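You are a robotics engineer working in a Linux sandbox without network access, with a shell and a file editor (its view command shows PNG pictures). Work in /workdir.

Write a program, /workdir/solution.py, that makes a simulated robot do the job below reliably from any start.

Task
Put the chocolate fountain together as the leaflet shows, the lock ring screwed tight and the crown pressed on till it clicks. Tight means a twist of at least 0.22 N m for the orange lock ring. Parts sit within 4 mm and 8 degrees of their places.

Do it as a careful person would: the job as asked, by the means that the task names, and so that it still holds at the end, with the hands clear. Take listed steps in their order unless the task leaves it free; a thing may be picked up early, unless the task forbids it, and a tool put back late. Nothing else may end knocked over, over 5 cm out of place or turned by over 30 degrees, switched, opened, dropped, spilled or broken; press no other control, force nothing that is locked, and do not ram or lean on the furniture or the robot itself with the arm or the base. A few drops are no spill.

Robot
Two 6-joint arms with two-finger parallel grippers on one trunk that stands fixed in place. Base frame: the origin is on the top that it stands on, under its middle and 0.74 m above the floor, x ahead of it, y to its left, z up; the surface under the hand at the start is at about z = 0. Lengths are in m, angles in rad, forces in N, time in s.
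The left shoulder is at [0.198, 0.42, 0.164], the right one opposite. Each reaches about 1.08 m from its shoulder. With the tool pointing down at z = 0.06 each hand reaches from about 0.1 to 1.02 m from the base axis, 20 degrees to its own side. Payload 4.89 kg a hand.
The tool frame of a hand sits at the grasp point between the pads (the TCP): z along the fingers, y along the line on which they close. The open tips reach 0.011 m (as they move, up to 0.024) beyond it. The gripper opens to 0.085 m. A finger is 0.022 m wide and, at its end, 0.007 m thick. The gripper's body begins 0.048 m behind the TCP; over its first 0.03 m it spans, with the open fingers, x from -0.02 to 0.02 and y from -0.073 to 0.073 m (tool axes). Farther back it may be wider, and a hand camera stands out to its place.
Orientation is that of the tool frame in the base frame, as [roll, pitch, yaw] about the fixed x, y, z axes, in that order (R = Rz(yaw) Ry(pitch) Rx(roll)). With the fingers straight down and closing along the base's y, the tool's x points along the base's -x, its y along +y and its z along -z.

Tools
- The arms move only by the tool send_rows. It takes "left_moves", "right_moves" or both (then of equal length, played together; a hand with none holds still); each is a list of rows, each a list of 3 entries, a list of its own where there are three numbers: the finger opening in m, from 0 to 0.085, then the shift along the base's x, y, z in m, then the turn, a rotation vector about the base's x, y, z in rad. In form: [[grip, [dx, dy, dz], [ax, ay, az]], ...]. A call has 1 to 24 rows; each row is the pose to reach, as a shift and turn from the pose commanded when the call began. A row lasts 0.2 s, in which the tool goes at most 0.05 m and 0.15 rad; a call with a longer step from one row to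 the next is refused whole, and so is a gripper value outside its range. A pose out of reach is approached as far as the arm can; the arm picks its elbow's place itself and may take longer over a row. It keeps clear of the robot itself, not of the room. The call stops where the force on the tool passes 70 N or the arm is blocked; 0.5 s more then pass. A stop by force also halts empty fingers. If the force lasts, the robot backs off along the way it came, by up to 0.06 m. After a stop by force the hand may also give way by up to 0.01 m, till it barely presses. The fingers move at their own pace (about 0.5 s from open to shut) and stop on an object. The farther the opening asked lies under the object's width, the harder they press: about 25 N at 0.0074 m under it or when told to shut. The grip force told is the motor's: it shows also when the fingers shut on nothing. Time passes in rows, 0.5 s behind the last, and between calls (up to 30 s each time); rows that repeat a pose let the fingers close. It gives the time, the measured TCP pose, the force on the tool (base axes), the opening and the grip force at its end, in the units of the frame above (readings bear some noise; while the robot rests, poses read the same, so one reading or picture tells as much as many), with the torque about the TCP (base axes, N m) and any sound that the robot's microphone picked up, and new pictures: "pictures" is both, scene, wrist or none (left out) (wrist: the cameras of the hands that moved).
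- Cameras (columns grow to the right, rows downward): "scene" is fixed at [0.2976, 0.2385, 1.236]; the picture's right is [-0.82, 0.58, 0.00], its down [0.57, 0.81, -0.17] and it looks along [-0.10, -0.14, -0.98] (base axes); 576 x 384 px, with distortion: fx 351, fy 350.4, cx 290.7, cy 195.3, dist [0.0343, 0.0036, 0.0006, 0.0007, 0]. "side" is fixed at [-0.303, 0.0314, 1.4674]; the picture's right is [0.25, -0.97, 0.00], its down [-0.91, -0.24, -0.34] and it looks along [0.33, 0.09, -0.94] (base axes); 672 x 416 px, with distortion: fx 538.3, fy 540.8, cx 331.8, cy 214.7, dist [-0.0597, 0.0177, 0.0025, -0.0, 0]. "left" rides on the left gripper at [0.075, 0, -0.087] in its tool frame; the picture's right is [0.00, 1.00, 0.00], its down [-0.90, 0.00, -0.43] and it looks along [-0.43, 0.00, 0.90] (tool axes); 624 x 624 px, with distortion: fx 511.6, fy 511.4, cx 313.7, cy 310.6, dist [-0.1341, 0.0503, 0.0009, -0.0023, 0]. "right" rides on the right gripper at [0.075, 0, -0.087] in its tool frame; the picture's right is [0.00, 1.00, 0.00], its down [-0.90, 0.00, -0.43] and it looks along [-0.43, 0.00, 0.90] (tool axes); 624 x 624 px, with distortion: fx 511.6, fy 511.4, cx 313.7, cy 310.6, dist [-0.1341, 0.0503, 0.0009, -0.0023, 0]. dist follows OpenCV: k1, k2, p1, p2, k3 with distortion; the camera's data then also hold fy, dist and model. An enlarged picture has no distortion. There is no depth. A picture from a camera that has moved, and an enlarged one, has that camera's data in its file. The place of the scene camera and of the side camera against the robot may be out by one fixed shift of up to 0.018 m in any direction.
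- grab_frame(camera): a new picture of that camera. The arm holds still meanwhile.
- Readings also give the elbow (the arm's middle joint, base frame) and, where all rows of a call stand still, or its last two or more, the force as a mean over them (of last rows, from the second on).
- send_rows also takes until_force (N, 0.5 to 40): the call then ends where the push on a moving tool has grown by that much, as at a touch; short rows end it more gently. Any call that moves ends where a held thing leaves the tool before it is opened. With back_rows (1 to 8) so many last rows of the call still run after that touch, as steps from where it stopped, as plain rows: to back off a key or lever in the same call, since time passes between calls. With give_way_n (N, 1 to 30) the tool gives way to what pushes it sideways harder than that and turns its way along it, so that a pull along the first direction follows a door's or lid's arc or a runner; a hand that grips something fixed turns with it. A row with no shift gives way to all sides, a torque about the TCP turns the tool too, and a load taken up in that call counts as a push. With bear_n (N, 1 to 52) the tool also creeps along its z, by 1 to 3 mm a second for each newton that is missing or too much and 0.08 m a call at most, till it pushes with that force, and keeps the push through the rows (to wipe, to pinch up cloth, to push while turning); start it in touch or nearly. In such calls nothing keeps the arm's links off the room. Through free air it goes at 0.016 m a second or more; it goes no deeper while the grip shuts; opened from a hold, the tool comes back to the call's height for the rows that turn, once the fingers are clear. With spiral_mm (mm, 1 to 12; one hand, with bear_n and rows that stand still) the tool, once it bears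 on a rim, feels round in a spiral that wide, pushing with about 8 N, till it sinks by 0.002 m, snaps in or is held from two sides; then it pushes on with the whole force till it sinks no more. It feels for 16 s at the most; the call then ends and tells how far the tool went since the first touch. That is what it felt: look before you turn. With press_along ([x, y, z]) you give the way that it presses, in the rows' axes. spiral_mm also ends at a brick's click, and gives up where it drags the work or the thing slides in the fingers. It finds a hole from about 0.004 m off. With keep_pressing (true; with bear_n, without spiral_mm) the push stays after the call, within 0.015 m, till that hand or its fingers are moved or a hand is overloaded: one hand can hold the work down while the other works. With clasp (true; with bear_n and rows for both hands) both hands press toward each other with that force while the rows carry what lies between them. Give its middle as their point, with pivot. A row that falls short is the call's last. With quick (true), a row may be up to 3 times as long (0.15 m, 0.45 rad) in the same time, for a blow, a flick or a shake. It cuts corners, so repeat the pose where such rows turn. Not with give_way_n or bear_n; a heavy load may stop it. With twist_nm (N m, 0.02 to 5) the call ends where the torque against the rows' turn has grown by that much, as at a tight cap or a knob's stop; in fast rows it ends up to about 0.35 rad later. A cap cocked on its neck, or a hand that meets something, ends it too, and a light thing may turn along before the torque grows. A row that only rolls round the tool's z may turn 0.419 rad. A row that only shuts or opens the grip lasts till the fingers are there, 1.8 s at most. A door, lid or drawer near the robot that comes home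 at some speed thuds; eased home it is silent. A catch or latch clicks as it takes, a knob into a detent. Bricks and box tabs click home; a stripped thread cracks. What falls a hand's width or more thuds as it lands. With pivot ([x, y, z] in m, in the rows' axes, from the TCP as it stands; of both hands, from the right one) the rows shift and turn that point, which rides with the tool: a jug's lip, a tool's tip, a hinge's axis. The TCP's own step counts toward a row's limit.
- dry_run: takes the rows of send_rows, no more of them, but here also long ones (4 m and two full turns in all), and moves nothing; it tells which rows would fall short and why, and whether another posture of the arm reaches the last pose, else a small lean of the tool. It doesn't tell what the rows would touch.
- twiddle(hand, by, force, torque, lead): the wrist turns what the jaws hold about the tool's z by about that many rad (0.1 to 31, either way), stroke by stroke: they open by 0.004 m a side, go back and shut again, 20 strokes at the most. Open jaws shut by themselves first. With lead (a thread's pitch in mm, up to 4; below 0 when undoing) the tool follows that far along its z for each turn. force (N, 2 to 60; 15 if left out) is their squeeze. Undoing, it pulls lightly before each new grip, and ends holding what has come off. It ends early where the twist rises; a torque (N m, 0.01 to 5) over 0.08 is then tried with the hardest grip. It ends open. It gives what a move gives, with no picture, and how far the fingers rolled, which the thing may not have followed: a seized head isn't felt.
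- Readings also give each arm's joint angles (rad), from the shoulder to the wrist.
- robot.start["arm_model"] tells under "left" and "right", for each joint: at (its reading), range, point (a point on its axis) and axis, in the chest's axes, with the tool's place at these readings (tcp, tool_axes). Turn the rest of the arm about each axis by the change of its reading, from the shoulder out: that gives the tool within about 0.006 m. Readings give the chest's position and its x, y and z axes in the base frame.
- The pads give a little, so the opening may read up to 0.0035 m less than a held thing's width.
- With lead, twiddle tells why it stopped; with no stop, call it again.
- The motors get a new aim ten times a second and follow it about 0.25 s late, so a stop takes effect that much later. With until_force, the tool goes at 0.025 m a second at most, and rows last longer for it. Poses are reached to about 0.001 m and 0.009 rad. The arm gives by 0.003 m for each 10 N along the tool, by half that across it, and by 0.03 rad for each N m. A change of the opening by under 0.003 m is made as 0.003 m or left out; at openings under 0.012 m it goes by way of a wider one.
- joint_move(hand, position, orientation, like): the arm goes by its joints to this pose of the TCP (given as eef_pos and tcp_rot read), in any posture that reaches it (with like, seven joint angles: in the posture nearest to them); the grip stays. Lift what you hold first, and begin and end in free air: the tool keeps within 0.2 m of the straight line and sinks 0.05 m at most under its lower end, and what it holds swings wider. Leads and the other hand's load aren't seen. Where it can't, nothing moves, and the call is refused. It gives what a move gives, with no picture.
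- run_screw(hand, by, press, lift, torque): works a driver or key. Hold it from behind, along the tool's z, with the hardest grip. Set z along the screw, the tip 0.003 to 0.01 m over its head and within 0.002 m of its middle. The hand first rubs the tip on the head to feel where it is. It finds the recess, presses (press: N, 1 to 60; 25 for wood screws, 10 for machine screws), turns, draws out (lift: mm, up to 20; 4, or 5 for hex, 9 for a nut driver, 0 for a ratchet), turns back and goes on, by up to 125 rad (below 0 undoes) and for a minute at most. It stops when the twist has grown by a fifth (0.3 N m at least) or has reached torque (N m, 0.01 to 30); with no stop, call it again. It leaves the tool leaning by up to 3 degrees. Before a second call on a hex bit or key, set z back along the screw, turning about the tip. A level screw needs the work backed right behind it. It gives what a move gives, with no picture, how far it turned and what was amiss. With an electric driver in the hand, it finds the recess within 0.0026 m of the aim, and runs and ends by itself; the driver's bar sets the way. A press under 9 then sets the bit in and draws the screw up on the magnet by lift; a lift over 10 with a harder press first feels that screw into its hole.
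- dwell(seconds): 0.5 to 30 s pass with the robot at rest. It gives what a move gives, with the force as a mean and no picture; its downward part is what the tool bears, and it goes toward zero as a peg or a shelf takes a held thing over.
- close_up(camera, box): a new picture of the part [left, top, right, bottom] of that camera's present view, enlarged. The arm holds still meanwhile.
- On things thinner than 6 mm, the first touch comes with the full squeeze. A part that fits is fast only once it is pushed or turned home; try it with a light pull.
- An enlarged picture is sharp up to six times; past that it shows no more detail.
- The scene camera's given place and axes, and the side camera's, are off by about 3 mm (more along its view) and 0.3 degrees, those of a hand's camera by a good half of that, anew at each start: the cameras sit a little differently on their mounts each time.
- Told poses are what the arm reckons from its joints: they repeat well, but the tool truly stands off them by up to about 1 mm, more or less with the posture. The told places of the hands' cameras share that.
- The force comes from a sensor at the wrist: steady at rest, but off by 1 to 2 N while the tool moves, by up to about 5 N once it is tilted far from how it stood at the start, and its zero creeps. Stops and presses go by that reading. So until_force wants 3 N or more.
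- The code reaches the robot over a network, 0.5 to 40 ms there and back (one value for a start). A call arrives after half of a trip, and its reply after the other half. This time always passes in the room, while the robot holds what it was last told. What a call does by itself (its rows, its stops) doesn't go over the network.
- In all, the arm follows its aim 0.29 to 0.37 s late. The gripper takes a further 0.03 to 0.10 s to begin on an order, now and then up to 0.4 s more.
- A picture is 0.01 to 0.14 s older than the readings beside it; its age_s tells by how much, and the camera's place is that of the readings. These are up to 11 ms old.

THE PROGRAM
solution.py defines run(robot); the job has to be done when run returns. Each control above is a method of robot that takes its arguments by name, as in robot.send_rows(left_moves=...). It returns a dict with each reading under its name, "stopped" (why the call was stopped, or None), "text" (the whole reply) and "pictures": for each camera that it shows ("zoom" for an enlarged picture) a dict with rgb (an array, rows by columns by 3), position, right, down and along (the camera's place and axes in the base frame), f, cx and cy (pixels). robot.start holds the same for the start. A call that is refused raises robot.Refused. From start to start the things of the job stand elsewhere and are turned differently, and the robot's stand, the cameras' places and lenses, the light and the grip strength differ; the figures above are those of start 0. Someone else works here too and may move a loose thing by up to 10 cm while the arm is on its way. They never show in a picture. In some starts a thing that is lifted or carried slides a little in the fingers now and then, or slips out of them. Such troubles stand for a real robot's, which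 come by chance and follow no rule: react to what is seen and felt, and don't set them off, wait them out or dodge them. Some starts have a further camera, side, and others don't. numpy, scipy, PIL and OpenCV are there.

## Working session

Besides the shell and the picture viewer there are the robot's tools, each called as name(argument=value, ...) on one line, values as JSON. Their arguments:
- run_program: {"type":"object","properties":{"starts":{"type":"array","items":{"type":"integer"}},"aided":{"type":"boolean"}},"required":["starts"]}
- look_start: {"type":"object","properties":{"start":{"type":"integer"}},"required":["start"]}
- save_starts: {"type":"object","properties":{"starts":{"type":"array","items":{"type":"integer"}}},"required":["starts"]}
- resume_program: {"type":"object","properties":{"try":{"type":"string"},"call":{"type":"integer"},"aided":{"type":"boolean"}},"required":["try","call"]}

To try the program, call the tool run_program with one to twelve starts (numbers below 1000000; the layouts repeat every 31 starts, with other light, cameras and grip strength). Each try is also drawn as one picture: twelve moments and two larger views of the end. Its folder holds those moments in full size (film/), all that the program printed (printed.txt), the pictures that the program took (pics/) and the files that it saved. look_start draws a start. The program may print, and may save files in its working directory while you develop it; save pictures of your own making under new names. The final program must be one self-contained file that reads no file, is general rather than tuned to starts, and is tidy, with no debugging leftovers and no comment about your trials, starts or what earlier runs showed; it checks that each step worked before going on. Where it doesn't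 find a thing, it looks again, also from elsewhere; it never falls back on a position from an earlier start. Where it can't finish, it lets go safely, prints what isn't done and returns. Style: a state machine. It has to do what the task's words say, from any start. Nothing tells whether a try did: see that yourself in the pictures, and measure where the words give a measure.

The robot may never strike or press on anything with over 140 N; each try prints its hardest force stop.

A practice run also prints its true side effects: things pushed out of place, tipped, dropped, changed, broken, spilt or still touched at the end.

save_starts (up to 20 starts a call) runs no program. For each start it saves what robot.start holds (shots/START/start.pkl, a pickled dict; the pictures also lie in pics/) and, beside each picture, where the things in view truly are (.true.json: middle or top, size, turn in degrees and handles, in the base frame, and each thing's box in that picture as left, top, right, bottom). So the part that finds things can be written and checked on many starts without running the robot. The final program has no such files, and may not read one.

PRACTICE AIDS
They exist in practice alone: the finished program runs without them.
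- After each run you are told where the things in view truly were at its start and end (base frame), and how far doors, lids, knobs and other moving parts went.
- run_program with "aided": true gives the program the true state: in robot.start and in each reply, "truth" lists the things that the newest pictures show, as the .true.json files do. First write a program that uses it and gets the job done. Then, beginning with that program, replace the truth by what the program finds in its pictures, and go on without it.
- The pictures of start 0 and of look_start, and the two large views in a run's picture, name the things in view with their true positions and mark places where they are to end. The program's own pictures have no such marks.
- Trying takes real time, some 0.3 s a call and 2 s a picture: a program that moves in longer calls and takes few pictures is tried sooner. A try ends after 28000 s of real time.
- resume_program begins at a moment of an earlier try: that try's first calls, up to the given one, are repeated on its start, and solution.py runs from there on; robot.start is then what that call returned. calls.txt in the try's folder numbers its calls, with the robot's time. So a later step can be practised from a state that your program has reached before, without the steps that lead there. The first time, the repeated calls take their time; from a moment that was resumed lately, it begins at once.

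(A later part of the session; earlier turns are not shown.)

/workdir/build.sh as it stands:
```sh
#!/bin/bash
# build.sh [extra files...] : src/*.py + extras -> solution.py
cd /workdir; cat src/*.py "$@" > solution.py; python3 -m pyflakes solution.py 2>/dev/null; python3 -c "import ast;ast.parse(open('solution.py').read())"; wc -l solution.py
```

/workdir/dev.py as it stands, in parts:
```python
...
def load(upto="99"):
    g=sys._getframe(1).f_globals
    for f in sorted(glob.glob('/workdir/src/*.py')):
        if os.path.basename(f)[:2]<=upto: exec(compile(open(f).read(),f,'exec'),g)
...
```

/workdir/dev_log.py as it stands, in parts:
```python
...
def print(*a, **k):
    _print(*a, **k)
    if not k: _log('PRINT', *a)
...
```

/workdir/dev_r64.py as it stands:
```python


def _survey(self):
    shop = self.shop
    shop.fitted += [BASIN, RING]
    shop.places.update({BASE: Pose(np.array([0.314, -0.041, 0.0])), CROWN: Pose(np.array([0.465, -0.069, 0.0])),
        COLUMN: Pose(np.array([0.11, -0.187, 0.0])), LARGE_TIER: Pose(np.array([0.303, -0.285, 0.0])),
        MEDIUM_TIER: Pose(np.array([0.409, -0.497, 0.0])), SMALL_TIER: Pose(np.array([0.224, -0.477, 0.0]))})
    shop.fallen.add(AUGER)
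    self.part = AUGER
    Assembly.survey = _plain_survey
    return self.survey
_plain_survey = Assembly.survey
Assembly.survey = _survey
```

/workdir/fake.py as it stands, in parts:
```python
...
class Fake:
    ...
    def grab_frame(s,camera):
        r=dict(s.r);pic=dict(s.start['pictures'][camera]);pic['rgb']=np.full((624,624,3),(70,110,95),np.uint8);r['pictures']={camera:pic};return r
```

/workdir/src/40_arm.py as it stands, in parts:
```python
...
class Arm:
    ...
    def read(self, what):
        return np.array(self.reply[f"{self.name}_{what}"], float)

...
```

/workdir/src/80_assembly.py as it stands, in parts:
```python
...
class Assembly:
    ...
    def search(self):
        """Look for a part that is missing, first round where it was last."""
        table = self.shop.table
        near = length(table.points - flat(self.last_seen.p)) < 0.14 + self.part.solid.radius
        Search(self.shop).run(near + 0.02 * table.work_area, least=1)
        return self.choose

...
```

resume_program(try="062_start24803", call=116)

```text
start 24803: the program crashed; ended at 345 s after 0 calls; force stops 0; side effects: none; picture: runs/064_start24803/film.png
truly, at the start (base frame, m): fountain base middle [0.314, -0.042, 0.046], turned -52.0 degrees; fountain basin middle [0.111, 0.209, 0.016], turned 57.0 degrees; white auger middle [0.439, -0.349, 0.082], turned -95.0 degrees; fountain column middle [0.11, -0.187, 0.071], turned 61.0 degrees; large tier middle [0.303, -0.285, 0.018], turned -170.0 degrees; medium tier middle [0.409, -0.497, 0.017], turned 110.0 degrees; small tier middle [0.224, -0.477, 0.015], turned -60.0 degrees; orange lock ring middle [0.415, 0.243, 0.007], turned -85.0 degrees; purple crown middle [0.465, -0.069, 0.012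], turned 6.0 degrees; leaflet middle [0.665, -0.021, 0.133], turned -82.0 degrees; drying block middle [0.443, -0.314, 0.015], turned -95.0 degrees; milk pan middle [0.68, -0.61, 0.049], turned -90.0 degrees
truly, at the end (base frame, m): fountain base middle [0.314, -0.041, 0.046], turned -55.0 degrees; fountain basin middle [0.314, -0.042, 0.071], turned 54.0 degrees; white auger middle [0.474, -0.072, 0.008], turned -6.0 degrees; fountain column middle [0.11, -0.187, 0.071], turned 61.0 degrees; large tier middle [0.303, -0.285, 0.018], turned -170.0 degrees; medium tier middle [0.409, -0.497, 0.017], turned 110.0 degrees; small tier middle [0.224, -0.477, 0.015], turned -60.0 degrees; orange lock ring middle [0.314, -0.041, 0.084], turned -140.0 degrees; purple crown middle [0.451, -0.068, 0.012], turned 12.0 degrees
Traceback (most recent call last):
  File "solution.py", line 2487, in run
    try: _run(_R[0])
         ~~~~^^^^^^^
  File "solution.py", line 2405, in run
    Assembly(robot).run()
    ~~~~~~~~^^^^^^^
  File "solution.py", line 2005, in __init__
    self.shop = Workplace(robot)
                ~~~~~~~~~^^^^^^^
  File "solution.py", line 1222, in __init__
    self.arms = [Arm(robot, "left"), Arm(robot, "right")]
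                 ~~~^^^^^^^^^^^^^^^
  File "solution.py", line 1002, in __init__
    picture = robot.start["pictures"][name]
              ~~~~~~~~~~~~~~~~~~~~~~~^^^^^^
KeyError: 'left'
```

```bash
cd /workdir && cat >> dev_r64.py <<'E'
_run3 = run
def run(robot):
    pics = {}
    for name in ('left', 'right'):
        pics.update(robot.grab_frame(camera=name)['pictures'])
    robot.start['pictures'] = pics
    robot.start.setdefault('arm_model', _pickle.load(open('/workdir/shots/3/start.pkl', 'rb'))['arm_model']) if 'arm_model' not in robot.start else None
    _run3(robot)
E
ls shots | head -40 | tr '\n' ' '; sed -n '/^class Arm/,/def read/p' src/40_arm.py; grep -n "robot.start" src/*.py
```

```text
0 1 10 100 1001 11 12 123456 13 14 15 16 17 18 19 2 20 21 22 23 24 25 26 27 28 29 3 30 31 4 48 49 5 5002 6 7 70003 8 9 class Arm:
    """One arm with its fingers and its camera."""

    ROW_SHIFT, ROW_TURN, ROW_TIME, ROWS = 0.043, 0.125, 0.2, 24
    COARSE = 4                  # masks are worked out for every so many pixels

    def __init__(self, robot, name):
        self.robot, self.name = robot, name
        self.reply = robot.start
        self.kinematics = Kinematics(robot.start["arm_model"][name])
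        self.grip = FULL_OPENING
        self.hold = None
        self.sounds = ""
        self.shunned = []           # postures that it has failed to get to
        picture = robot.start["pictures"][name]
        self.lens = Lens(picture)
        self.mount = self.pose.relate(camera_of(picture))
        self.calibrated = False
        rows, columns = np.mgrid[tuple(slice(self.COARSE / 2 - 0.5, size, self.COARSE) for size in self.lens.shape)]
        self.rays = self.lens.rays(np.column_stack([columns.ravel(), rows.ravel()])).reshape(*rows.shape, 3)

    def read(self, what):
src/40_arm.py:64:        self.reply = robot.start
src/40_arm.py:65:        self.kinematics = Kinematics(robot.start["arm_model"][name])
src/40_arm.py:70:        picture = robot.start["pictures"][name]
```

save_starts(starts=[24803])

```text
shots/24803: start.pkl, pics/000_scene.true.json, pics/000_right.true.json, pics/000_left.true.json, pics/000_side.true.json
```

```bash
cd /workdir && python - <<'E'
import pickle
m=pickle.load(open('shots/24803/start.pkl','rb'))['arm_model']
s=open('dev_r64.py').read()
i=s.index("    robot.start.setdefault(")
s=s[:i]+f"    robot.start.setdefault('arm_model', {m!r})\n    _run3(robot)\n"
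open('dev_r64.py','w').write(s)
E
tail -c 400 dev_r64.py; ./build.sh dev_log.py dev_r64.py
```

```text
, [0.3695, -0.4918, 0.2428]], 'axis': [[0.0, 0.0, 1.0], [0.6159, 0.7878, 0.0], [0.0, 0.0, 0.0], [0.6159, 0.7878, 0.0], [-0.6159, -0.7878, 0.0], [-0.7878, 0.6159, -0.0001], [0.0002, 0.0002, -1.0]], 'slides': [False, False, False, False, False, False, False], 'tcp': [0.3695, -0.4918, 0.1007], 'tool_axes': [[-1.0, -0.0001, -0.0002], [-0.0001, 1.0, 0.0002], [0.0002, 0.0002, -1.0]]}})
    _run3(robot)
2517 solution.py
```

resume_program(try="062_start24803", call=116)

```text
start 24803: the program ran to its end; ended at 1153 s after 270 calls; force stops 0; side effects: none; picture: runs/066_start24803/film.png
truly, at the start (base frame, m): fountain base middle [0.314, -0.042, 0.046], turned -52.0 degrees; fountain basin middle [0.111, 0.209, 0.016], turned 57.0 degrees; white auger middle [0.439, -0.349, 0.082], turned -95.0 degrees; fountain column middle [0.11, -0.187, 0.071], turned 61.0 degrees; large tier middle [0.303, -0.285, 0.018], turned -170.0 degrees; medium tier middle [0.409, -0.497, 0.017], turned 110.0 degrees; small tier middle [0.224, -0.477, 0.015], turned -60.0 degrees; orange lock ring middle [0.415, 0.243, 0.007], turned -85.0 degrees; purple crown middle [0.465, -0.069, 0.012], turned 6.0 degrees; leaflet middle [0.665, -0.021, 0.133], turned -82.0 degrees; drying block middle [0.443, -0.314, 0.015], turned -95.0 degrees; milk pan middle [0.68, -0.61, 0.049], turned -90.0 degrees
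truly, at the end (base frame, m): fountain base middle [0.314, -0.041, 0.046], turned -55.0 degrees; fountain basin middle [0.314, -0.042, 0.071], turned 54.0 degrees; white auger middle [0.281, -0.011, 0.079], turned -17.0 degrees; fountain column middle [0.11, -0.187, 0.071], turned 61.0 degrees; large tier middle [0.303, -0.285, 0.018], turned -170.0 degrees; medium tier middle [0.409, -0.497, 0.017], turned 110.0 degrees; small tier middle [0.224, -0.477, 0.015], turned -60.0 degrees; orange lock ring middle [0.314, -0.041, 0.084], turned -140.0 degrees; purple crown middle [0.447, -0.068, 0.012], turned 8.0 degrees
auger: it stuck 16 mm above its seat
auger: it is not on the fountain
auger: can't find the auger
auger: it is not on the fountain
auger: can't find the auger
auger: it is not on the fountain
auger: can't find the auger
auger: it is not on the fountain
auger: can't find the auger
auger: it is not on the fountain
auger: it is not where it was
auger: it is not on the fountain
auger: can't find the auger
Not done: auger, column, large tier, medium tier, small tier, crown
```

```bash
cd /workdir; grep -n "PRINT\|^==" runs/066_start24803/log.txt | head -30; sed -n 1,110p runs/066_start24803/log.txt | cut -c1-250
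```

```text
1:== survey auger t=0 call=0 cpu=0 
21:== choose auger t=384.5 call=14 cpu=11 
37:== approach auger t=413.2 call=24 cpu=13 right tilt -52 gap 0.012 at [0.483 0.008 0.028] spot None
41:== reach auger t=417.3 call=26 cpu=13 
46:== grasp auger t=422.7 call=29 cpu=14 
50:== carry auger t=428.4 call=32 cpu=14 
53:== align auger t=435.8 call=34 cpu=14 
57:== insert auger t=436.6 call=35 cpu=14 
60:PRINT auger: it stuck 16 mm above its seat
61:== recover auger t=443.1 call=37 cpu=15 
63:== carry auger t=444.7 call=38 cpu=15 
65:== align auger t=447.4 call=39 cpu=15 
69:== insert auger t=448.2 call=40 cpu=15 
75:== inspect auger t=460.1 call=45 cpu=16 
89:PRINT auger: it is not on the fountain
90:== search auger t=484.8 call=52 cpu=26 
122:PRINT auger: can't find the auger
123:== recover auger t=581.6 call=78 cpu=63 
129:== inspect auger t=598.3 call=83 cpu=63 
143:PRINT auger: it is not on the fountain
144:== search auger t=623.3 call=90 cpu=73 
169:PRINT auger: can't find the auger
170:== recover auger t=687.8 call=112 cpu=92 
172:== inspect auger t=690.4 call=113 cpu=92 
186:PRINT auger: it is not on the fountain
187:== search auger t=713.0 call=120 cpu=103 
225:PRINT auger: can't find the auger
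226:== recover auger t=799.3 call=150 cpu=124 
229:== inspect auger t=802.7 call=152 cpu=124 
242:PRINT auger: it is not on the fountain
== survey auger t=0 call=0 cpu=0 
  1 t=347.9  l13 [85,[261.9,-84.0,144.7]]  -> [416.4,407.3,600.9] [3.14,0.0,-2.793] F[-1.2,-0.3,0.4] M[0.04,-0.16,0.0] w0.0851 g0.1  
  2 t=351.6  r15 [85,[20.0,-108.9,151.2]]  -> [344.5,-205.2,601.3] [-3.14,0.0,-2.875] F[0.8,0.4,0.6] M[-0.08,0.12,0.0] w0.0851 g0.0  
  3 t=354.5  r9 [85,[-55.9,239.4,-143.1]]  -> [288.8,34.5,457.7] [3.14,-0.218,-2.356] F[-0.8,0.1,-0.2] M[0.01,-0.12,0.02] w0.0851 g0.1  
  4 t=355.4  r1 [85,[0.0,0.0,0.0]] {'pictures': 'wrist'} -> [288.9,34.4,457.9] [3.138,-0.216,-2.356] F[-0.2,-0.5,-0.5] M[0.08,-0.01,0.01] w0.0851 g0.0  
  5 t=359.9  l10 [85,[-127.7,121.2,-144.2]]  -> [288.6,528.4,456.6] [3.142,-0.222,-2.36] F[-0.7,-1.0,-0.3] M[0.12,-0.06,0.01] w0.0851 g0.0  
  6 t=360.7  l1 [85,[0.0,0.0,0.0]] {'pictures': 'wrist'} -> [288.7,528.3,456.6] [3.142,-0.22,-2.36] F[-0.6,-1.0,-0.9] M[0.11,-0.04,0.0] w0.0851 g0.1  
  7 t=367.1  r22 [85,[111.5,-264.0,-8.6]]  -> [400.5,-229.2,449.0] [-3.138,0.128,1.564] F[-0.5,-0.1,0.8] M[0.03,-0.06,0.03] w0.0851 g0.1  
  8 t=367.9  r1 [85,[0.0,0.0,0.0]] {'pictures': 'wrist'} -> [400.4,-229.1,449.2] [-3.138,0.127,1.565] F[-0.7,0.2,0.7] M[-0.01,-0.09,0.04] w0.0851 g0.1  
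  9 t=373.8  r16 [85,[-245.4,224.5,9.0]]  -> [154.9,-5.0,457.9] [-3.142,-0.216,3.141] F[0.7,-0.7,-0.1] M[0.11,0.12,0.0] w0.0851 g0.0  
  10 t=374.6  r1 [85,[0.0,0.0,0.0]] {'pictures': 'wrist'} -> [155.1,-5.1,458.0] [-3.142,-0.218,3.14] F[0.7,-0.6,-0.2] M[0.1,0.1,0.01] w0.0851 g0.1  
  11 t=381.2  r17 [85,[290.5,-29.3,-220.7]]  -> [445.6,-34.4,237.6] [-3.141,0.228,2.101] F[0.1,0.0,0.6] M[0.03,0.01,0.04] w0.0851 g0.1  
  12 t=382.0  r1 [85,[0.0,0.0,0.0]] {'pictures': 'wrist'} -> [445.6,-34.4,237.6] [-3.142,0.229,2.103] F[0.2,-0.3,0.8] M[0.07,0.04,0.04] w0.0851 g0.1  
   fit#0 locate_resting auger e=0.70 c=0.68 d=0.33 p=[ 465.9 -144.4    7.9] moved=[ 3.8  0.5 -0. ] lean=90.0 
   fit#1 locate_resting auger e=0.64 c=0.80 d=2.58 p=[478.    6.1  23. ] moved=[-2.   1.6 15.1] lean=96.3 
  13 t=383.7  r1 [85,[1.5,14.0,-0.3]]  -> [447.3,-20.0,236.9] [-3.141,0.23,2.094] F[-0.5,-0.2,0.9] M[0.08,-0.06,0.05] w0.0851 g0.1  
  14 t=384.5  r1 [85,[0.0,0.0,0.0]] {'pictures': 'wrist'} -> [447.4,-20.3,237.0] [-3.141,0.229,2.094] F[-0.4,0.0,0.7] M[0.04,-0.06,0.04] w0.0851 g0.0  
   fit#2 locate_resting auger e=0.67 c=0.77 d=2.61 p=[480.7   7.   14.7] moved=[1.3 3.4 6.8] lean=93.1 
   fit#3 locate_resting auger e=0.71 c=0.75 d=0.35 p=[ 466.  -144.1    7.9] moved=[4.  1.8 0. ] lean=90.0 
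   places {'base': [314, -41, 0], 'crown': [465, -69, 0], 'column': [110, -187, 0], 'large tier': [303, -285, 0], 'medium tier': [409, -497, 0], 'small tier': [224, -477, 0], 'auger': [466, -144, 8]} leaflet (array([ 0.56, -0.03,  0.  ]), array([0.99
== choose auger t=384.5 call=14 cpu=11 
  15 t=388.7  l10 [85,[128.2,-121.0,144.1]]  -> [417.0,407.2,600.4] [-3.14,0.002,-2.792] F[-0.9,0.3,0.4] M[-0.03,-0.12,0.01] w0.0851 g0.0  
  16 t=393.2  r19 [85,[-75.6,-9.4,0.8]]  -> [372.1,-29.2,237.6] [-3.103,-0.068,-2.168] F[0.2,-0.3,0.6] M[0.08,0.03,0.02] w0.0851 g0.2  
  17 t=397.6  r19 [85,[-71.6,-8.6,-45.2]]  -> [299.5,-38.0,192.4] [-3.14,0.127,-0.258] F[-0.3,-0.6,0.6] M[0.09,-0.03,0.05] w0.0851 g0.1  
  18 t=398.4  r1 [85,[0.0,0.0,0.0]] {'pictures': 'wrist'} -> [299.5,-38.1,192.5] [-3.14,0.126,-0.26] F[-0.7,-0.7,0.3] M[0.09,-0.09,0.04] w0.0851 g0.0  
   fit#4 match_fountain fountain e=0.93 c=0.76 d=0.15 p=[314.  -42.8  -2. ] moved=[ 0.  -1.8 -2. ] lean=0.0 
  19 t=402.3  r15 [85,[14.1,11.2,84.7]]  -> [314.2,-27.3,277.3] [3.14,-0.021,-1.574] F[-0.3,-0.7,-0.1] M[0.11,-0.03,0.02] w0.0851 g0.1  
  20 t=403.1  r1 [85,[0.0,0.0,0.0]] {'pictures': 'wrist'} -> [314.2,-27.3,277.3] [3.14,-0.021,-1.573] F[-0.1,-0.6,-0.2] M[0.1,0.0,0.03] w0.0851 g0.0  
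   fit#5 match_fountain fountain e=0.93 c=0.83 d=0.26 p=[312.4 -42.7  -1.4] moved=[-1.6 -1.7 -1.4] lean=0.0 
  21 t=407.4  r17 [85,[13.7,-13.3,-84.9]]  -> [327.3,-40.3,192.5] [3.14,0.133,3.141] F[0.0,0.5,1.1] M[-0.05,0.01,0.0] w0.0851 g0.0  
  22 t=408.2  r1 [85,[0.0,0.0,0.0]] {'pictures': 'wrist'} -> [327.2,-40.3,192.6] [3.138,0.133,3.141] F[0.1,-0.1,0.9] M[0.03,0.01,0.0] w0.0851 g0.0  
   fit#6 match_fountain fountain e=0.91 c=0.88 d=0.14 p=[312.6 -39.9  -1.8] moved=[-1.4  1.1 -1.8] lean=0.0 
  23 t=412.4  r17 [85,[-12.8,-14.8,84.5]]  -> [314.8,-54.9,277.3] [-3.141,-0.021,1.573] F[0.5,0.0,0.1] M[0.01,0.05,0.03] w0.0851 g0.1  
  24 t=413.2  r1 [85,[0.0,0.0,0.0]] {'pictures': 'wrist'} -> [314.8,-54.8,277.3] [3.14,-0.019,1.574] F[0.5,0.1,-0.4] M[0.0,0.07,0.04] w0.0851 g0.1  
   fit#7 match_fountain fountain e=0.94 c=0.81 d=0.27 p=[315.  -40.1  -1.7] moved=[ 1.   0.9 -1.7] lean=0.0 
   calibrated right [-1.17  1.34 -0.83] [-1.3 -0.5 -0.1] [ 75.   -1.6 -88.7] base [313.6 -41.3   0. ]
== approach auger t=413.2 call=24 cpu=13 right tilt -52 gap 0.012 at [0.483 0.008 0.028] spot None
  25 t=416.5  r12 [34,[168.5,62.3,-164.4]]  -> [483.7,6.9,112.5] [-3.135,0.662,1.456] F[-1.1,0.1,0.6] M[0.06,-0.14,0.17] w0.0344 g0.0  
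  26 t=417.3  r1 [34,[0.0,0.0,0.0]] {'pictures': 'wrist'} -> [483.7,6.9,112.7] [-3.134,0.66,1.456] F[-0.8,0.3,0.5] M[0.02,-0.1,0.12] w0.0344 g0.1  
   fit#8 locate_resting auger e=0.67 c=0.75 d=0.39 p=[ 465.9 -143.4    7.9] moved=[-0.1  0.7 -0. ] lean=90.0 
== reach auger t=417.3 call=26 cpu=13 
  27 t=419.4  r5 [34,[-0.5,1.4,-52.8]]  -> [482.7,9.0,59.7] [3.134,0.665,1.456] F[-1.2,1.1,0.2] M[-0.08,-0.12,0.16] w0.0344 g0.1  
  28 t=421.9  r9 [34,[0.5,-0.8,-31.8]] {'until_force': 5} -> [483.7,8.1,27.6] [-3.136,0.661,1.463] F[-1.3,0.6,0.7] M[0.0,-0.12,0.17] w0.0344 g0.1  
  29 t=422.7  r1 [34,[0.0,0.0,0.0]] {'pictures': 'wrist'} -> [483.6,8.1,27.6] [-3.136,0.661,1.463] F[-0.7,0.8,0.8] M[-0.02,-0.06,0.11] w0.0344 g0.0  
   fit#9 locate_resting auger e=0.84 c=-0.05 d=0.54 p=[ 465.7 -145.5    7.9] moved=[-0.3 -2.1 -0. ] lean=90.0 
== grasp auger t=422.7 call=29 cpu=14 
  30 t=424.7  r2 [0,[0.0,0.0,0.0]]  -> [483.6,8.1,27.6] [-3.136,0.661,1.463] F[-0.9,0.8,0.3] M[-0.06,-0.07,0.12] w0.0097 g32.6  
  31 t=426.7  r7 [0,[0.0,0.0,35.0]]  -> [483.6,7.9,63.5] [-3.136,0.661,1.463] F[-0.7,0.8,-1.4] M[-0.15,-0.07,0.07] w0.0097 g32.8  
  32 t=428.4  r5 [0,[0.0,0.2,49.1]]  -> [483.4,7.7,111.9] [-3.136,0.661,1.463] F[-0.8,0.5,-0.3] M[-0.02,-0.08,0.09] w0.0097 g32.8  
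== carry auger t=428.4 call=32 cpu=14 
  33 t=432.2  r15 [0,[-16.5,8.1,149.8]]  -> [467.1,15.9,262.3] [-2.421,0.147,2.545] F[-1.2,0.2,-0.8] M[-0.02,-0.09,0.14] w0.0097 g32.5  
  34 t=435.8  r15 [0,[-26.7,13.1,4.4]]  -> [440.8,29.4,266.0] [-3.14,-0.911,-2.361] F[-2.3,-0.2,-0.4] M[0.02,-0.19,0.17] w0.0097 g32.2  
== align auger t=435.8 call=34 cpu=14 
  35 t=436.6  r1 [0,[0.0,0.0,0.0]] {'pictures': 'wrist'} -> [440.7,29.4,266.1] [-3.136,-0.909,-2.363] F[-2.5,-0.4,-0.2] M[0.05,-0.22,0.18] w0.0097 g32.7  
   fit#10 measure_hold auger e=0.25 c=0.87 d=0.44 p=[427.   15.  111.3] moved=[-0.2 -0.2 -0.1] lean=0.2 
   fit#11 match_fountain fountain e=0.90 c=0.76 d=0.31 p=[314.1 -41.1  -0.2] moved=[ 0.5  0.2 -0.2] lean=0.0 
== insert auger t=436.6 call=35 cpu=14 
  36 t=440.5  r13 [0,[-112.9,-56.8,-11.4]]  -> [327.3,-27.9,255.1] [3.138,-0.902,-2.358] F[-2.1,-0.5,-0.3] M[0.05,-0.17,0.17] w0.0097 g32.5  
  37 t=443.1  r12 [0,[0.5,0.5,-37.4]] {'until_force': 5} -> [327.7,-27.6,228.7] [3.138,-0.904,-2.358] F[-2.8,-0.2,0.7] M[-0.03,-0.17,0.21] w0.0097 g32.8 stopped in row 10 (right hand): the force on the tool changed by as much as was asked; the comman
PRINT auger: it stuck 16 mm above its seat
== recover auger t=443.1 call=37 cpu=15 
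  38 t=444.7  r5 [0,[0.0,0.0,38.1]]  -> [327.9,-27.5,267.2] [3.133,-0.911,-2.344] F[-1.5,-0.3,-1.2] M[-0.04,-0.06,0.12] w0.0097 g32.7  
== carry auger t=444.7 call=38 cpu=15 
  39 t=447.4  r8 [0,[113.0,56.7,-0.5]]  -> [440.7,29.4,266.4] [-3.135,-0.907,-2.365] F[-2.5,-0.6,-0.2] M[0.05,-0.21,0.18] w0.0097 g33.0  
== align auger t=447.4 call=39 cpu=15 
  40 t=448.2  r1 [0,[0.0,0.0,0.0]] {'pictures': 'wrist'} -> [440.8,29.2,266.3] [-3.134,-0.906,-2.363] F[-2.5,0.0,-0.2] M[0.0,-0.23,0.23] w0.0097 g32.8  
   fit#12 measure_hold auger e=0.78 c=0.75 d=2.47 p=[389.5 -21.2 116.2] moved=[-38.3 -36.4   4.7] lean=18.0 
   fit#13 match_fountain fountain e=0.89 c=0.75 d=0.32 p=[313.9 -41.3  -0.1] moved=[-0.2 -0.2 -0.1] lean=0.0 
== insert auger t=448.2 call=40 cpu=15 
  41 t=452.1  r13 [0,[-111.5,-54.9,-1.3]]  -> [329.5,-25.5,265.4] [-3.135,-0.594,-2.364] F[-1.3,-0.8,-1.1] M[0.05,-0.09,0.08] w0.0097 g32.9  
  42 t=455.1  r12 [0,[-0.2,-0.2,-37.4]] {'until_force': 5} -> [329.5,-25.6,227.4] [-3.131,-0.586,-2.365] F[-0.7,0.3,-0.3] M[-0.05,-0.07,0.09] w0.0097 g32.9  
  43 t=457.1  r7 [0,[-0.2,-0.1,-5.6]] {'until_force': 4} -> [329.1,-25.7,222.1] [-3.135,-0.594,-2.355] F[-1.5,-0.3,0.4] M[0.08,-0.22,0.08] w0.0097 g33.0  
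  44 t=458.3  r2 [34,[0.0,0.0,0.0]]  -> [328.4,-26.4,221.9] [-3.135,-0.594,-2.355] F[-0.9,0.0,0.7] M[0.04,-0.14,0.07] w0.0344 g0.1  
  45 t=460.1  r6 [34,[0.0,0.0,60.0]]  -> [329.2,-26.1,281.9] [-3.135,-0.594,-2.355] F[-0.7,-0.4,-0.3] M[0.05,-0.09,0.02] w0.0344 g0.0  
== inspect auger t=460.1 call=45 cpu=16 
  46 t=463.6  r14 [34,[-36.3,-87.4,14.5]]  -> [292.8,-112.6,296.8] [-3.138,0.581,-1.838] F[0.0,-0.6,1.0] M[0.01,0.02,0.04] w0.0344 g0.1  
  47 t=464.4  r1 [34,[0.0,0.0,0.0]] {'pictures': 'wrist'} -> [292.7,-112.6,296.7] [-3.138,0.581,-1.84] F[-0.2,-0.5,1.2] M[-0.02,0.01,0.02] w0.0344 g0.1  
   fit#14 match_fountain fountain e=0.68 c=0.78 d=0.28 p=[314.  -41.1  -0.1] moved=[ 0.1  0.2 -0.1] lean=0.0 
   fit#15 measure_fitted auger e=0.30 c=0.08 d=0.96 p=[314.  -41.4  58.1] moved=[ 0.1 -0.1  0.1] lean=9.0 
  48 t=471.8  r17 [34,[-51.0,92.2,-0.3]]  -> [241.1,-21.1,295.9] [3.133,0.577,2.878] F[-0.1,0.5,1.3] M[-0.01,0.07,0.01] w0.0344 g0.0  
  49 t=472.6  r1 [34,[0.0,0.0,0.0]] {'pictures': 'wrist'} -> [241.0,-21.1,295.9] [3.131,0.581,2.878] F[-0.6,0.8,0.5] M[-0.06,-0.03,0.0] w0.0344 g0.0  
   fit#16 match_fountain fountain e=0.71 c=0.67 d=0.28 p=[313.7 -41.5  -0.2] moved=[-0.3 -0.4 -0.2] lean=0.0 
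   fit#17 measure_fitted auger e=0.42 c=0.00 d=0.88 p=[313.3 -41.9  89.6] moved=[-0.7 -0.7 31.6] lean=0.6 
  50 t=480.0  r17 [34,[64.5,-19.8,-30.1]]  -> [306.3,-40.6,266.3] [-3.114,-0.215,-1.817] F[-0.3,0.4,0.0] M[-0.04,-0.04,0.04] w0.0344 g0.0  
  51 t=484.0  r17 [34,[79.8,-21.7,30.1]]  -> [385.6,-62.6,296.7] [-3.14,0.579,-0.258] F[-0.9,-0.7,-0.6] M[0.06,-0.08,-0.04] w0.0344 g0.1  
  52 t=484.8  r1 [34,[0.0,0.0,0.0]] {'pictures': 'wrist'} -> [385.6,-62.5,296.6] [3.142,0.579,-0.26] F[-0.9,-0.8,-0.7] M[0.07,-0.07,-0.06] w0.0344 g0.1  
   fit#18 match_fountain fountain e=0.77 c=0.75 d=0.28 p=[313.6 -41.3  -0.1] moved=[-0.1  0.2 -0.1] lean=0.0 
   fit#19 measure_fitted auger e=0.35 c=0.11 d=0.91 p=[313.4 -41.6  73.4] moved=[-0.3 -0.1 15.4] lean=0.2 
PRINT auger: it is not on the fountain
== search auger t=484.8 call=52 cpu=26 
  53 t=492.3  r10 [34,[-29.5,55.9,151.3]]  -> [355.7,-5.6,447.2] [-3.136,0.131,0.003] F[0.7,-0.2,-0.1] M[0.03,0.1,0.03] w0.0344 g0.0  
  54 t=493.9  r1 [34,[0.0,0.0,0.0]] {'pictures': 'wrist'} -> [356.4,-6.5,447.1] [-3.136,0.131,0.003] F[-0.1,-0.3,0.0] M[0.04,-0.02,0.01] w0.0344 g0.0  
  55 t=500.6  l21 [85,[-17.1,-136.8,-143.7]]  -> [399.5,270.5,456.6] [-3.138,-0.222,1.573] F[-1.3,-0.2,0.1] M[0.03,-0.14,-0.01] w0.0851 g0.1  
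  56 t=501.4  l1 [85,[0.0,0.0,0.0]] {'pictures': 'wrist'} -> [399.4,270.9,456.6] [-3.14,-0.222,1.573] F[-1.0,-0.3,0.2] M[0.05,-0.11,-0.01] w0.0851 g0.1  
  57 t=507.9  l18 [85,[-224.0,-366.5,-8.9]]  -> [175.3,-95.6,447.9] [-3.14,0.131,2.355] F[-1.2,-0.7,0.8] M[0.09,-0.15,0.0] w0.0851 g0.1  
  58 t=508.7  l1 [85,[0.0,0.0,0.0]] {'pictures': 'wrist'} -> [175.4,-95.4,448.2] [-3.138,0.133,2.355] F[-1.0,-0.4,0.6] M[0.07,-0.13,0.0] w0.0851 g0.0  
  59 t=515.1  l14 [85,[-2.6,275.2,12.2]]  -> [172.7,180.2,460.1] [-3.125,-0.627,2.562] F[-2.6,-1.4,-2.5] M[0.27,-0.08,-0.14] w0.0851 g0.1  
  60 t=518.5  l14 [85,[116.0,348.3,-3.4]]  -> [288.9,528.0,457.2] [-3.14,-0.227,-2.356] F[-1.0,-1.2,-1.0] M[0.15,-0.1,-0.01] w0.0851 g0.0  
  61 t=519.4  l1 [85,[0.0,0.0,0.0]] {'pictures': 'wrist'} -> [289.1,527.9,457.2] [-3.141,-0.227,-2.358] F[-0.9,-1.3,-1.2] M[0.17,-0.09,-0.01] w0.0851 g0.2  
  62 t=522.5  r6 [34,[-0.3,-165.1,0.8]]  -> [355.3,-171.9,448.7] [3.142,0.129,-0.005] F[0.1,0.2,0.0] M[-0.01,0.0,0.02] w0.0344 g0.0  
  63 t=523.3  r1 [34,[0.0,0.0,0.0]] {'pictures': 'wrist'} -> [355.5,-171.7,448.7] [3.138,0.129,-0.005] F[0.2,0.2,0.0] M[-0.02,0.02,0.02] w0.0344 g0.0  
  64 t=528.1  r13 [34,[-49.4,235.9,-212.9]]  -> [306.2,64.2,235.5] [3.142,0.236,0.524] F[-0.9,-0.2,0.2] M[0.02,-0.12,0.04] w0.0344 g0.1  
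  65 t=528.9  r1 [34,[0.0,0.0,0.0]] {'pictures': 'wrist'} -> [306.3,64.2,235.8] [3.142,0.234,0.524] F[-0.8,-0.4,0.4] M[0.06,-0.11,0.03] w0.0344 g0.0  
   fit#20 locate_resting auger e=0.35 c=0.43 d=0.81 p=[292.3 103.    7.9] moved=[10.5 -2.1  0. ] lean=90.0 
   fit#21 locate_resting auger e=0.18 c=-0.01 d=0.93 p=[244.8 -36.1   7.9] moved=[7.4 2.5 0. ] lean=90.0 
  66 t=530.6  r1 [34,[-4.2,-14.7,0.0]]  -> [302.9,49.5,235.6] [3.142,0.225,0.524] F[0.1,0.1,-1.0] M[-0.03,0.02,0.03] w0.0344 g0.2  
  67 t=531.5  r1 [34,[0.0,0.0,0.0]] {'pictures': 'wrist'} -> [302.7,49.6,235.6] [3.14,0.225,0.524] F[0.1,0.4,-0.7] M[-0.07,0.03,0.02] w0.0344 g0.1  
   fit#22 locate_resting auger e=0.23 c=0.19 d=0.68 p=[243.6 -42.2   7.9] moved=[ 5.8 -3.1 -0. ] lean=90.0 
   fit#23 locate_resting auger e=0.40 c=0.47 d=0.62 p=[289.6  89.8   7.9] moved=[  7.6 -15.   -0. ] lean=90.0 
  68 t=537.7  l22 [85,[260.8,-427.6,-9.5]]  -> [549.7,99.2,447.7] [3.138,0.129,1.571] F[-0.6,-0.7,0.0] M[0.1,-0.06,0.01] w0.0851 g0.0  
```

```bash
cd /workdir && cat show.py | head -40; python show.py 066_start24803:8 066_start24803:9 066_start24803:10 066_start24803:12 066_start24803:15 066_start24803:17; cat src/70_measure.py
```

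```text
"""show.py run:idx ... -> m.png overlays of logged fits"""
from dev import *;load('60')
def getfit(run,i,_c={}):
    if run not in _c: _c[run]=pickle.load(open(f'runs/{run}/fits.pkl','rb'))
    f=_c[run][i];rgb=cv2.imdecode(f['jpg'],1)
    return f,View(Lens(dict(f['lens'],rgb=rgb)),Pose(*f['camera']),rgb,np.unpackbits(f['clear']).reshape(624,624)>0)
def draw(v,solid,pose,size=420,crop=True,label=''):
    im=v.rgb.copy();im[~v.clear]=im[~v.clear]*[.7,.7,1.]
    px=v.project(v._outline(solid,pose,4)[0]);ok=px[(px>0).all(1)&(px<624).all(1)]
    if crop and len(ok):
        c=(ok.max(0)+ok.min(0))/2;r=int(min(312,np.ptp(ok,axis=0).max()/2+25));x0,y0=np.clip(c-r,0,624-2*r).astype(int)
    else: r=312;x0=y0=0
    k=size/(2*r);im=cv2.resize(im[y0:y0+2*r,x0:x0+2*r],(size,size),interpolation=cv2.INTER_CUBIC)
    for p in (px-[x0,y0]+.5)*k-.5:
        if 0<=p[0]<size-1 and 0<=p[1]<size-1: im[int(p[1]+.5),int(p[0]+.5):int(p[0]+2.5)]=(255,0,0)
    cv2.putText(im,label,(3,14),0,.45,(255,255,0));return im
def sheet(ims,n=3):
    while len(ims)%n and len(ims)>n: ims.append(0*ims[0])
    cv2.imwrite('m.png',np.vstack([np.hstack(ims[i:i+n]) for i in range(0,len(ims),n)])[...,::-1])
if __name__=='__main__':
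    ims=[]
    for a in sys.argv[1:]:
        run,i=a.split(':');f,v=getfit(run,int(i.rstrip('f')));ims.append(draw(v,Solid(f['profiles']),Pose(*f['pose']),crop=i[-1]!='f',label=a))
    sheet(ims)


# --------------------------------------------------------------------------------------- measuring from close by

def views_all_round(shop, arm, middle, least_distance):
    """Up to four views of a point, from near and far, with the hand turned differently for each."""
    poses = [arm.gazing(middle, least_distance + more, yaw, slant)
             for yaw in YAWS for more, slant in ((0.0, 0.35), (0.09, 0.2), (0.04, 0.65))]
    usable = np.flatnonzero(shop.visible_shares(arm, poses, middle + 0.04 * circle(8), np.ones(8)) > 0.7)
    usable = usable[np.argsort(arm.kinematics.solve_poses(poses)[usable, 5])]
    for count, sector in enumerate(np.array_split(usable, 4)):
        ranks = np.abs(np.arange(len(sector)) - len(sector) / 2) + len(sector) * (sector % 3 != count % 2)
        path = next(filter(None, (shop.path(arm, poses[i]) for i in sector[np.argsort(ranks)][:3])), None)
        if path:
            arm.move(path)
            yield shop.look(arm)


def calibrate(shop, arm):
    """Find how the camera truly sits on its hand: at the fountain or, if the arm can't get round that, at a dish."""
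    dishes = [part for part, pose in shop.places.items() if part in DISHES and pose.lean < 0.02 and pose.p[2] < 0.003]
    arm.calibrated = any(calibrate_at(shop, arm, part) for part in [BASE] + dishes)


def calibrate_at(shop, arm, part):
    """Correct the camera's mount from views of a part with the hand turned all round. Tells if there were enough.

    The unknown errors are those of the part's place, of the camera's place and of the camera's axes.
    """
    height, place = stacked(shop.fitted if part is BASE else [BASE]).solid.height, shop.places[part]
    middle, shifts = place.p + max(height - 0.06, 0.07) * UP, 3 * MM * np.eye(3)
    expected = np.array([10, 10, 0.7, 1.5, 1.5, 1.5, 3, 3, 3]) * MM
    sightings = [(view.camera, match_fountain(shop, view, shop.fitted, shifts) if part is BASE
                  else view.locate(part.solid, part.colour, [place], shifts))
                 for view in views_all_round(shop, arm, middle, 0.19 + height - middle[2])]
    good = [(camera, match) for camera, match in sightings if match.merit > FOUND]
    if part is BASE and 2 * len(good) < len(sightings):
        if shop.fitted == [BASE]:
            del shop.places[BASE]
        raise Setback(f"the {arm.name} camera does not see the fountain")
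    if len(good) < 2:
        return False
    effects, misses = [np.diag(0.4 * MM / expected)], [np.zeros(9)]
    for camera, match in good:
        effects.append(np.hstack([np.eye(3), -camera.R, np.cross(middle - camera.p, camera.R.T).T]))
        misses.append(match.pose.p - flat(place.p))
    errors = np.linalg.lstsq(np.vstack(effects), np.concatenate(misses), rcond=None)[0]
    shop.places[part] = Pose(flat(place.p + errors[:3]))
    arm.mount = arm.mount.carry(Pose(errors[3:6], turn(errors[6:])))
    return True


def measure_hold(arm):
    """Match the part in the hand in the last picture. It may have slid along the pads and turned between them."""
    part, pose, view = arm.hold.part, arm.held_pose, arm.view(arm.unshaded())
    x, y, z = arm.pose.R.T
    sideways = np.cross(y, pose.axis)
    colour = "any" if part is COLUMN else part.colour       # in the air, the column's sides mirror the table
    by_its_rim = part is CROWN              # then it can also rock from side to side
    pivot = part.solid.height if by_its_rim else pose.inward(arm.pose.outward(0.01 * UP))[2]
    shifts, turns = np.array([x, z, 0.15 * y]) * MM, np.array([0.015 * y, (0.1 if by_its_rim else 0.003) * sideways])

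    def swung(pose, axis, most):
        hinge = pose.outward(pivot * UP)
        angles = np.arange(0, most, 1.2 * MM / max(part.solid.radius, part.solid.height))
        spins = [turn(angle * axis) for angle in np.r_[angles, -angles[1:]]]
        return [Pose(hinge + spin @ (pose.p - hinge), spin @ pose.R) for spin in spins]

    poses = swung(pose, sideways, 0.22) if by_its_rim else [pose]
    match = view.locate(part.solid, colour, poses, 0.4 * shifts, 0.4 * turns, pivot, reach=0.7 * MM)
    start = match.pose if by_its_rim else pose
    for slide in (0.0, 0.01, 0.02) if part is COLUMN else (0.0,):
        poses = swung(start.raised(-slide), y, 0.4 if slide else 0.3)
        moved = view.locate(part.solid, colour, poses, 3 * shifts, 3 * turns, pivot, reach=0.01)
        if moved.edges > 0.5:
            match = match.unless(moved, 0.06 if moved.doubt < 0.8 * MM else 0.25)
        if match.edges > 0.7:
            break
    return match


def match_fountain(shop, view, parts, shifts):
    """Match the fountain that these parts make. If it turns out to stand elsewhere, that is a setback."""
    fountain, place = stacked(parts), shop.places[BASE]
    match = view.locate(fountain.solid, fountain.colour, [place], shifts)
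    if match.edges < 0.55:
        elsewhere = view.locate(fountain.solid, fountain.colour, [place], shifts, reach=0.11)
        if elsewhere.edges > match.edges + 0.2 and elsewhere.merit > FOUND:
            match = elsewhere
    if match.edges > 0.5 and length(flat(match.pose.p - place.p)) > 0.012:
        shop.places[BASE] = Pose(flat(match.pose.p))
        raise Setback("the fountain has moved")
    return match


def sight_fountain(shop, view, parts):
    """Update the fountain's place from a view. Tells whether it showed well enough for that."""
    match = match_fountain(shop, view, parts, np.diag([2, 2, 0.3]) * MM)
    clear = match.edges > 0.55 and match.doubt < 0.8 * MM
    if clear:
        shop.places[BASE] = Pose(flat(match.pose.p))
    return clear


def measure_fitted(shop, view, part):
    """Match a part that is expected on the fountain: in its seat, leaning there, or hanging somewhere above it."""
    if not sight_fountain(shop, view, shop.fitted + [part]):
        sight_fountain(shop, view, shop.fitted)
    seat = shop.places[BASE].raised(part.seat)
    freedom = np.diag([0.4, 0.4, 2]) * MM, 0.015 * np.eye(3)[:2]
    rises = np.arange(0, part.mouth - part.seat + 0.004, 1.5 * MM)
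    guesses = [[seat.raised(rise) for rise in some] for some in np.array_split(rises, 6)]
    for least, most in ((0.0, 0.12), (0.12, 0.19)) if part is AUGER else ():
        guesses.append([Pose.along(seat.p, UP + slope) for slope in square(0.2, 0.01) if least <= length(slope) < most])
    matches = [view.fit(part.solid, part.colour, seat.raised(rise), *freedom) for rise in (0, 0.003, 0.006)]
    matches += [view.locate(part.solid, part.colour, poses, *freedom, reach=1.5 * MM) for poses in guesses]
    return max(matches, key=merit_of)


def side_views(shop, arm, part):
    """Slanting views of the part's seat, from up to three sides in turn."""
    middle = shop.places[BASE].p + (part.seat + 0.6 * part.solid.height) * UP
    points = np.vstack([middle + part.solid.radius * circle(8) + rise * part.solid.height * UP for rise in (-0.4, 0.4)])
    poses = [arm.gazing(middle, distance, yaw, slant)
             for yaw in YAWS for distance, slant in ((0.26, 0.8), (0.28, 0.55))]
    merits = shop.visible_shares(arm, poses, points, np.ones(len(points)))
    merits = np.where(merits > 0.5, merits + [0.5 * pose.axis[2] - 0.15 * arm.way_to(pose) for pose in poses], -np.inf)
    for _ in range(3):
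        view = shop.look_from_best([(merit, arm, pose) for merit, pose in zip(merits, poses) if merit > -np.inf])
        if view is None:
            raise Setback(f"the {arm.name} camera does not get round the fountain")
        yield view
        merits -= [length(pose.p - arm.pose.p) < 0.1 for pose in poses]
```

View /workdir/m.png

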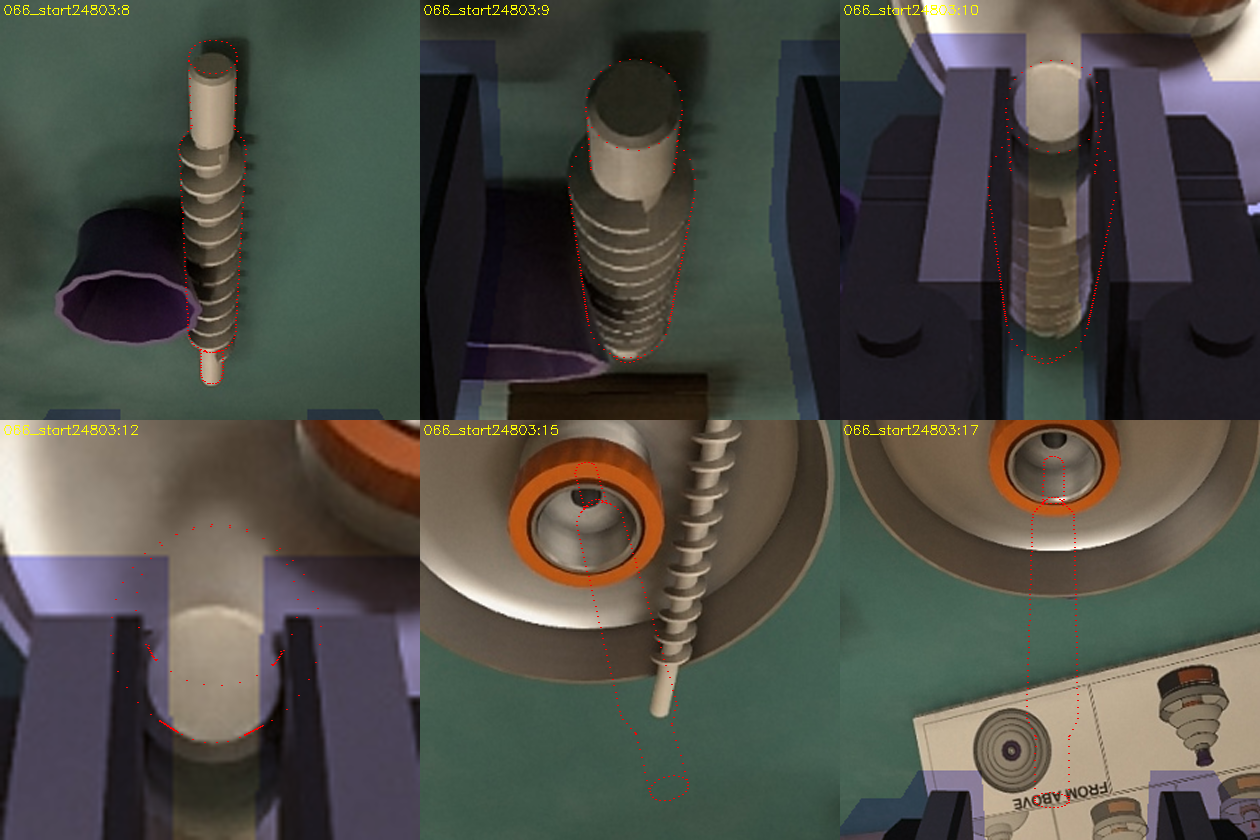

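```bash
cd /workdir && python - <<'E'
import glob,re,collections
rows=[]
for f in sorted(glob.glob('runs/*/log.txt')):
    run=f.split('/')[1]
    if int(run[:3])<25: continue
    L=open(f).read().split('\n'); tilt=None; lying=None
    for i,l in enumerate(L):
        m=re.match(r'== approach (.*?) t=.* (left|right) tilt (-?\d+) gap \S+ at \[\s*(\S+)\s+(\S+)\s+(\S+?)\s*\]',l)
        if m: tilt=int(m[3]); z=float(m[6])
        m=re.search(r'fit#(\d+) measure_hold (.*?) e=(\S+) c=(\S+) d=(\S+) p=.*moved=\[(.*?)\] lean=(\S+)',l)
        if m and tilt is not None:
            mv=max(abs(float(x)) for x in m[6].split())
            nxt=next((x for x in L[i:] if x.startswith('PRINT')),'')[6:60]
            rows.append((m[2],tilt,z,float(m[3]),float(m[5]),mv,float(m[7]),run,m[1],nxt))
print(len(rows))
print('auger, lying or tilt<-20')
for r in rows:
    if r[0]=='auger' and (r[2]<0.08 or r[1]<-20): print(r)
print('doubt>0.8')
for r in rows:
    if r[4]>0.8 and r[0]!='auger': print(r)
print(collections.Counter(r[1] for r in rows if r[0]=='auger'))
E
```

```text
1104
auger, lying or tilt<-20
('auger', 70, 0.029, 0.5, 1.83, 6.6, 94.0, '026_start1', '32', 'auger: the right arm was stopped: stopped in row 5 (ri')
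('auger', -80, 0.028, 0.23, 0.43, 0.1, 0.2, '026_start1', '44', 'auger: fitted, -1.1 mm and 0.2 degrees off its seat')
('auger', -60, 0.029, 0.47, 0.42, 0.2, 0.3, '026_start9', '33', 'auger: fitted, -1.0 mm and 1.7 degrees off its seat')
('auger', 52, 0.028, 0.33, 0.4, 0.1, 0.3, '031_start23', '37', 'auger: fitted, -0.3 mm from its seat, leaning by 0.2 d')
('auger', 110, 0.029, 0.81, 0.77, 0.5, 90.0, '031_start24', '33', 'auger: fitted, +0.3 mm from its seat, leaning by 0.3 d')
('auger', 52, 0.028, 0.56, 0.39, 0.4, 0.3, '031_start24', '36', 'auger: fitted, +0.3 mm from its seat, leaning by 0.3 d')
('auger', -70, 0.028, 0.64, 1.9, 0.7, 102.8, '031_start27', '28', 'auger: fitted, -0.2 mm from its seat, leaning by 0.3 d')
('auger', -60, 0.025, 0.27, 0.43, 1.4, 0.5, '031_start27', '31', 'auger: fitted, -0.2 mm from its seat, leaning by 0.3 d')
('auger', -70, 0.029, 0.39, 0.29, 0.8, 89.9, '031_start28', '32', 'auger: fitted, -0.8 mm from its seat, leaning by 0.1 d')
('auger', -80, 0.027, 0.65, 0.37, 0.5, 0.4, '031_start28', '35', 'auger: fitted, -0.8 mm from its seat, leaning by 0.1 d')
('auger', 60, 0.029, 0.42, 0.42, 0.0, 0.4, '031_start30', '28', 'auger: fitted, +0.9 mm from its seat, leaning by 0.5 d')
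('auger', -60, 0.028, 0.62, 0.38, 0.3, 0.4, '032_start25', '35', 'auger: fitted, -0.4 mm from its seat, leaning by 0.0 d')
('auger', 52, 0.028, 0.42, 0.4, 0.1, 0.3, '032_start6', '28', 'auger: fitted, +0.3 mm from its seat, leaning by 2.4 d')
('auger', -52, 0.028, 0.25, 0.44, 0.2, 0.2, '066_start24803', '10', 'auger: it stuck 16 mm above its seat')
('auger', -52, 0.028, 0.78, 2.47, 38.3, 18.0, '066_start24803', '12', 'auger: it is not on the fountain')
doubt>0.8
('crown', -18, 0.028, 0.83, 1.36, 10.9, 5.1, '040_start12', '76', 'crown: it stuck 18 mm above its seat')
('crown', -37, 0.027, 0.77, 1.32, 9.0, 12.8, '040_start19', '77', 'crown: it stuck 17 mm above its seat')
('crown', -9, 0.027, 0.71, 1.33, 7.5, 13.1, '040_start628', '74', 'crown: it stuck 18 mm above its seat')
Counter({9: 97, 20: 10, -60: 3, 52: 3, -80: 2, -70: 2, -52: 2, 70: 1, 110: 1, 60: 1, 0: 1})
```

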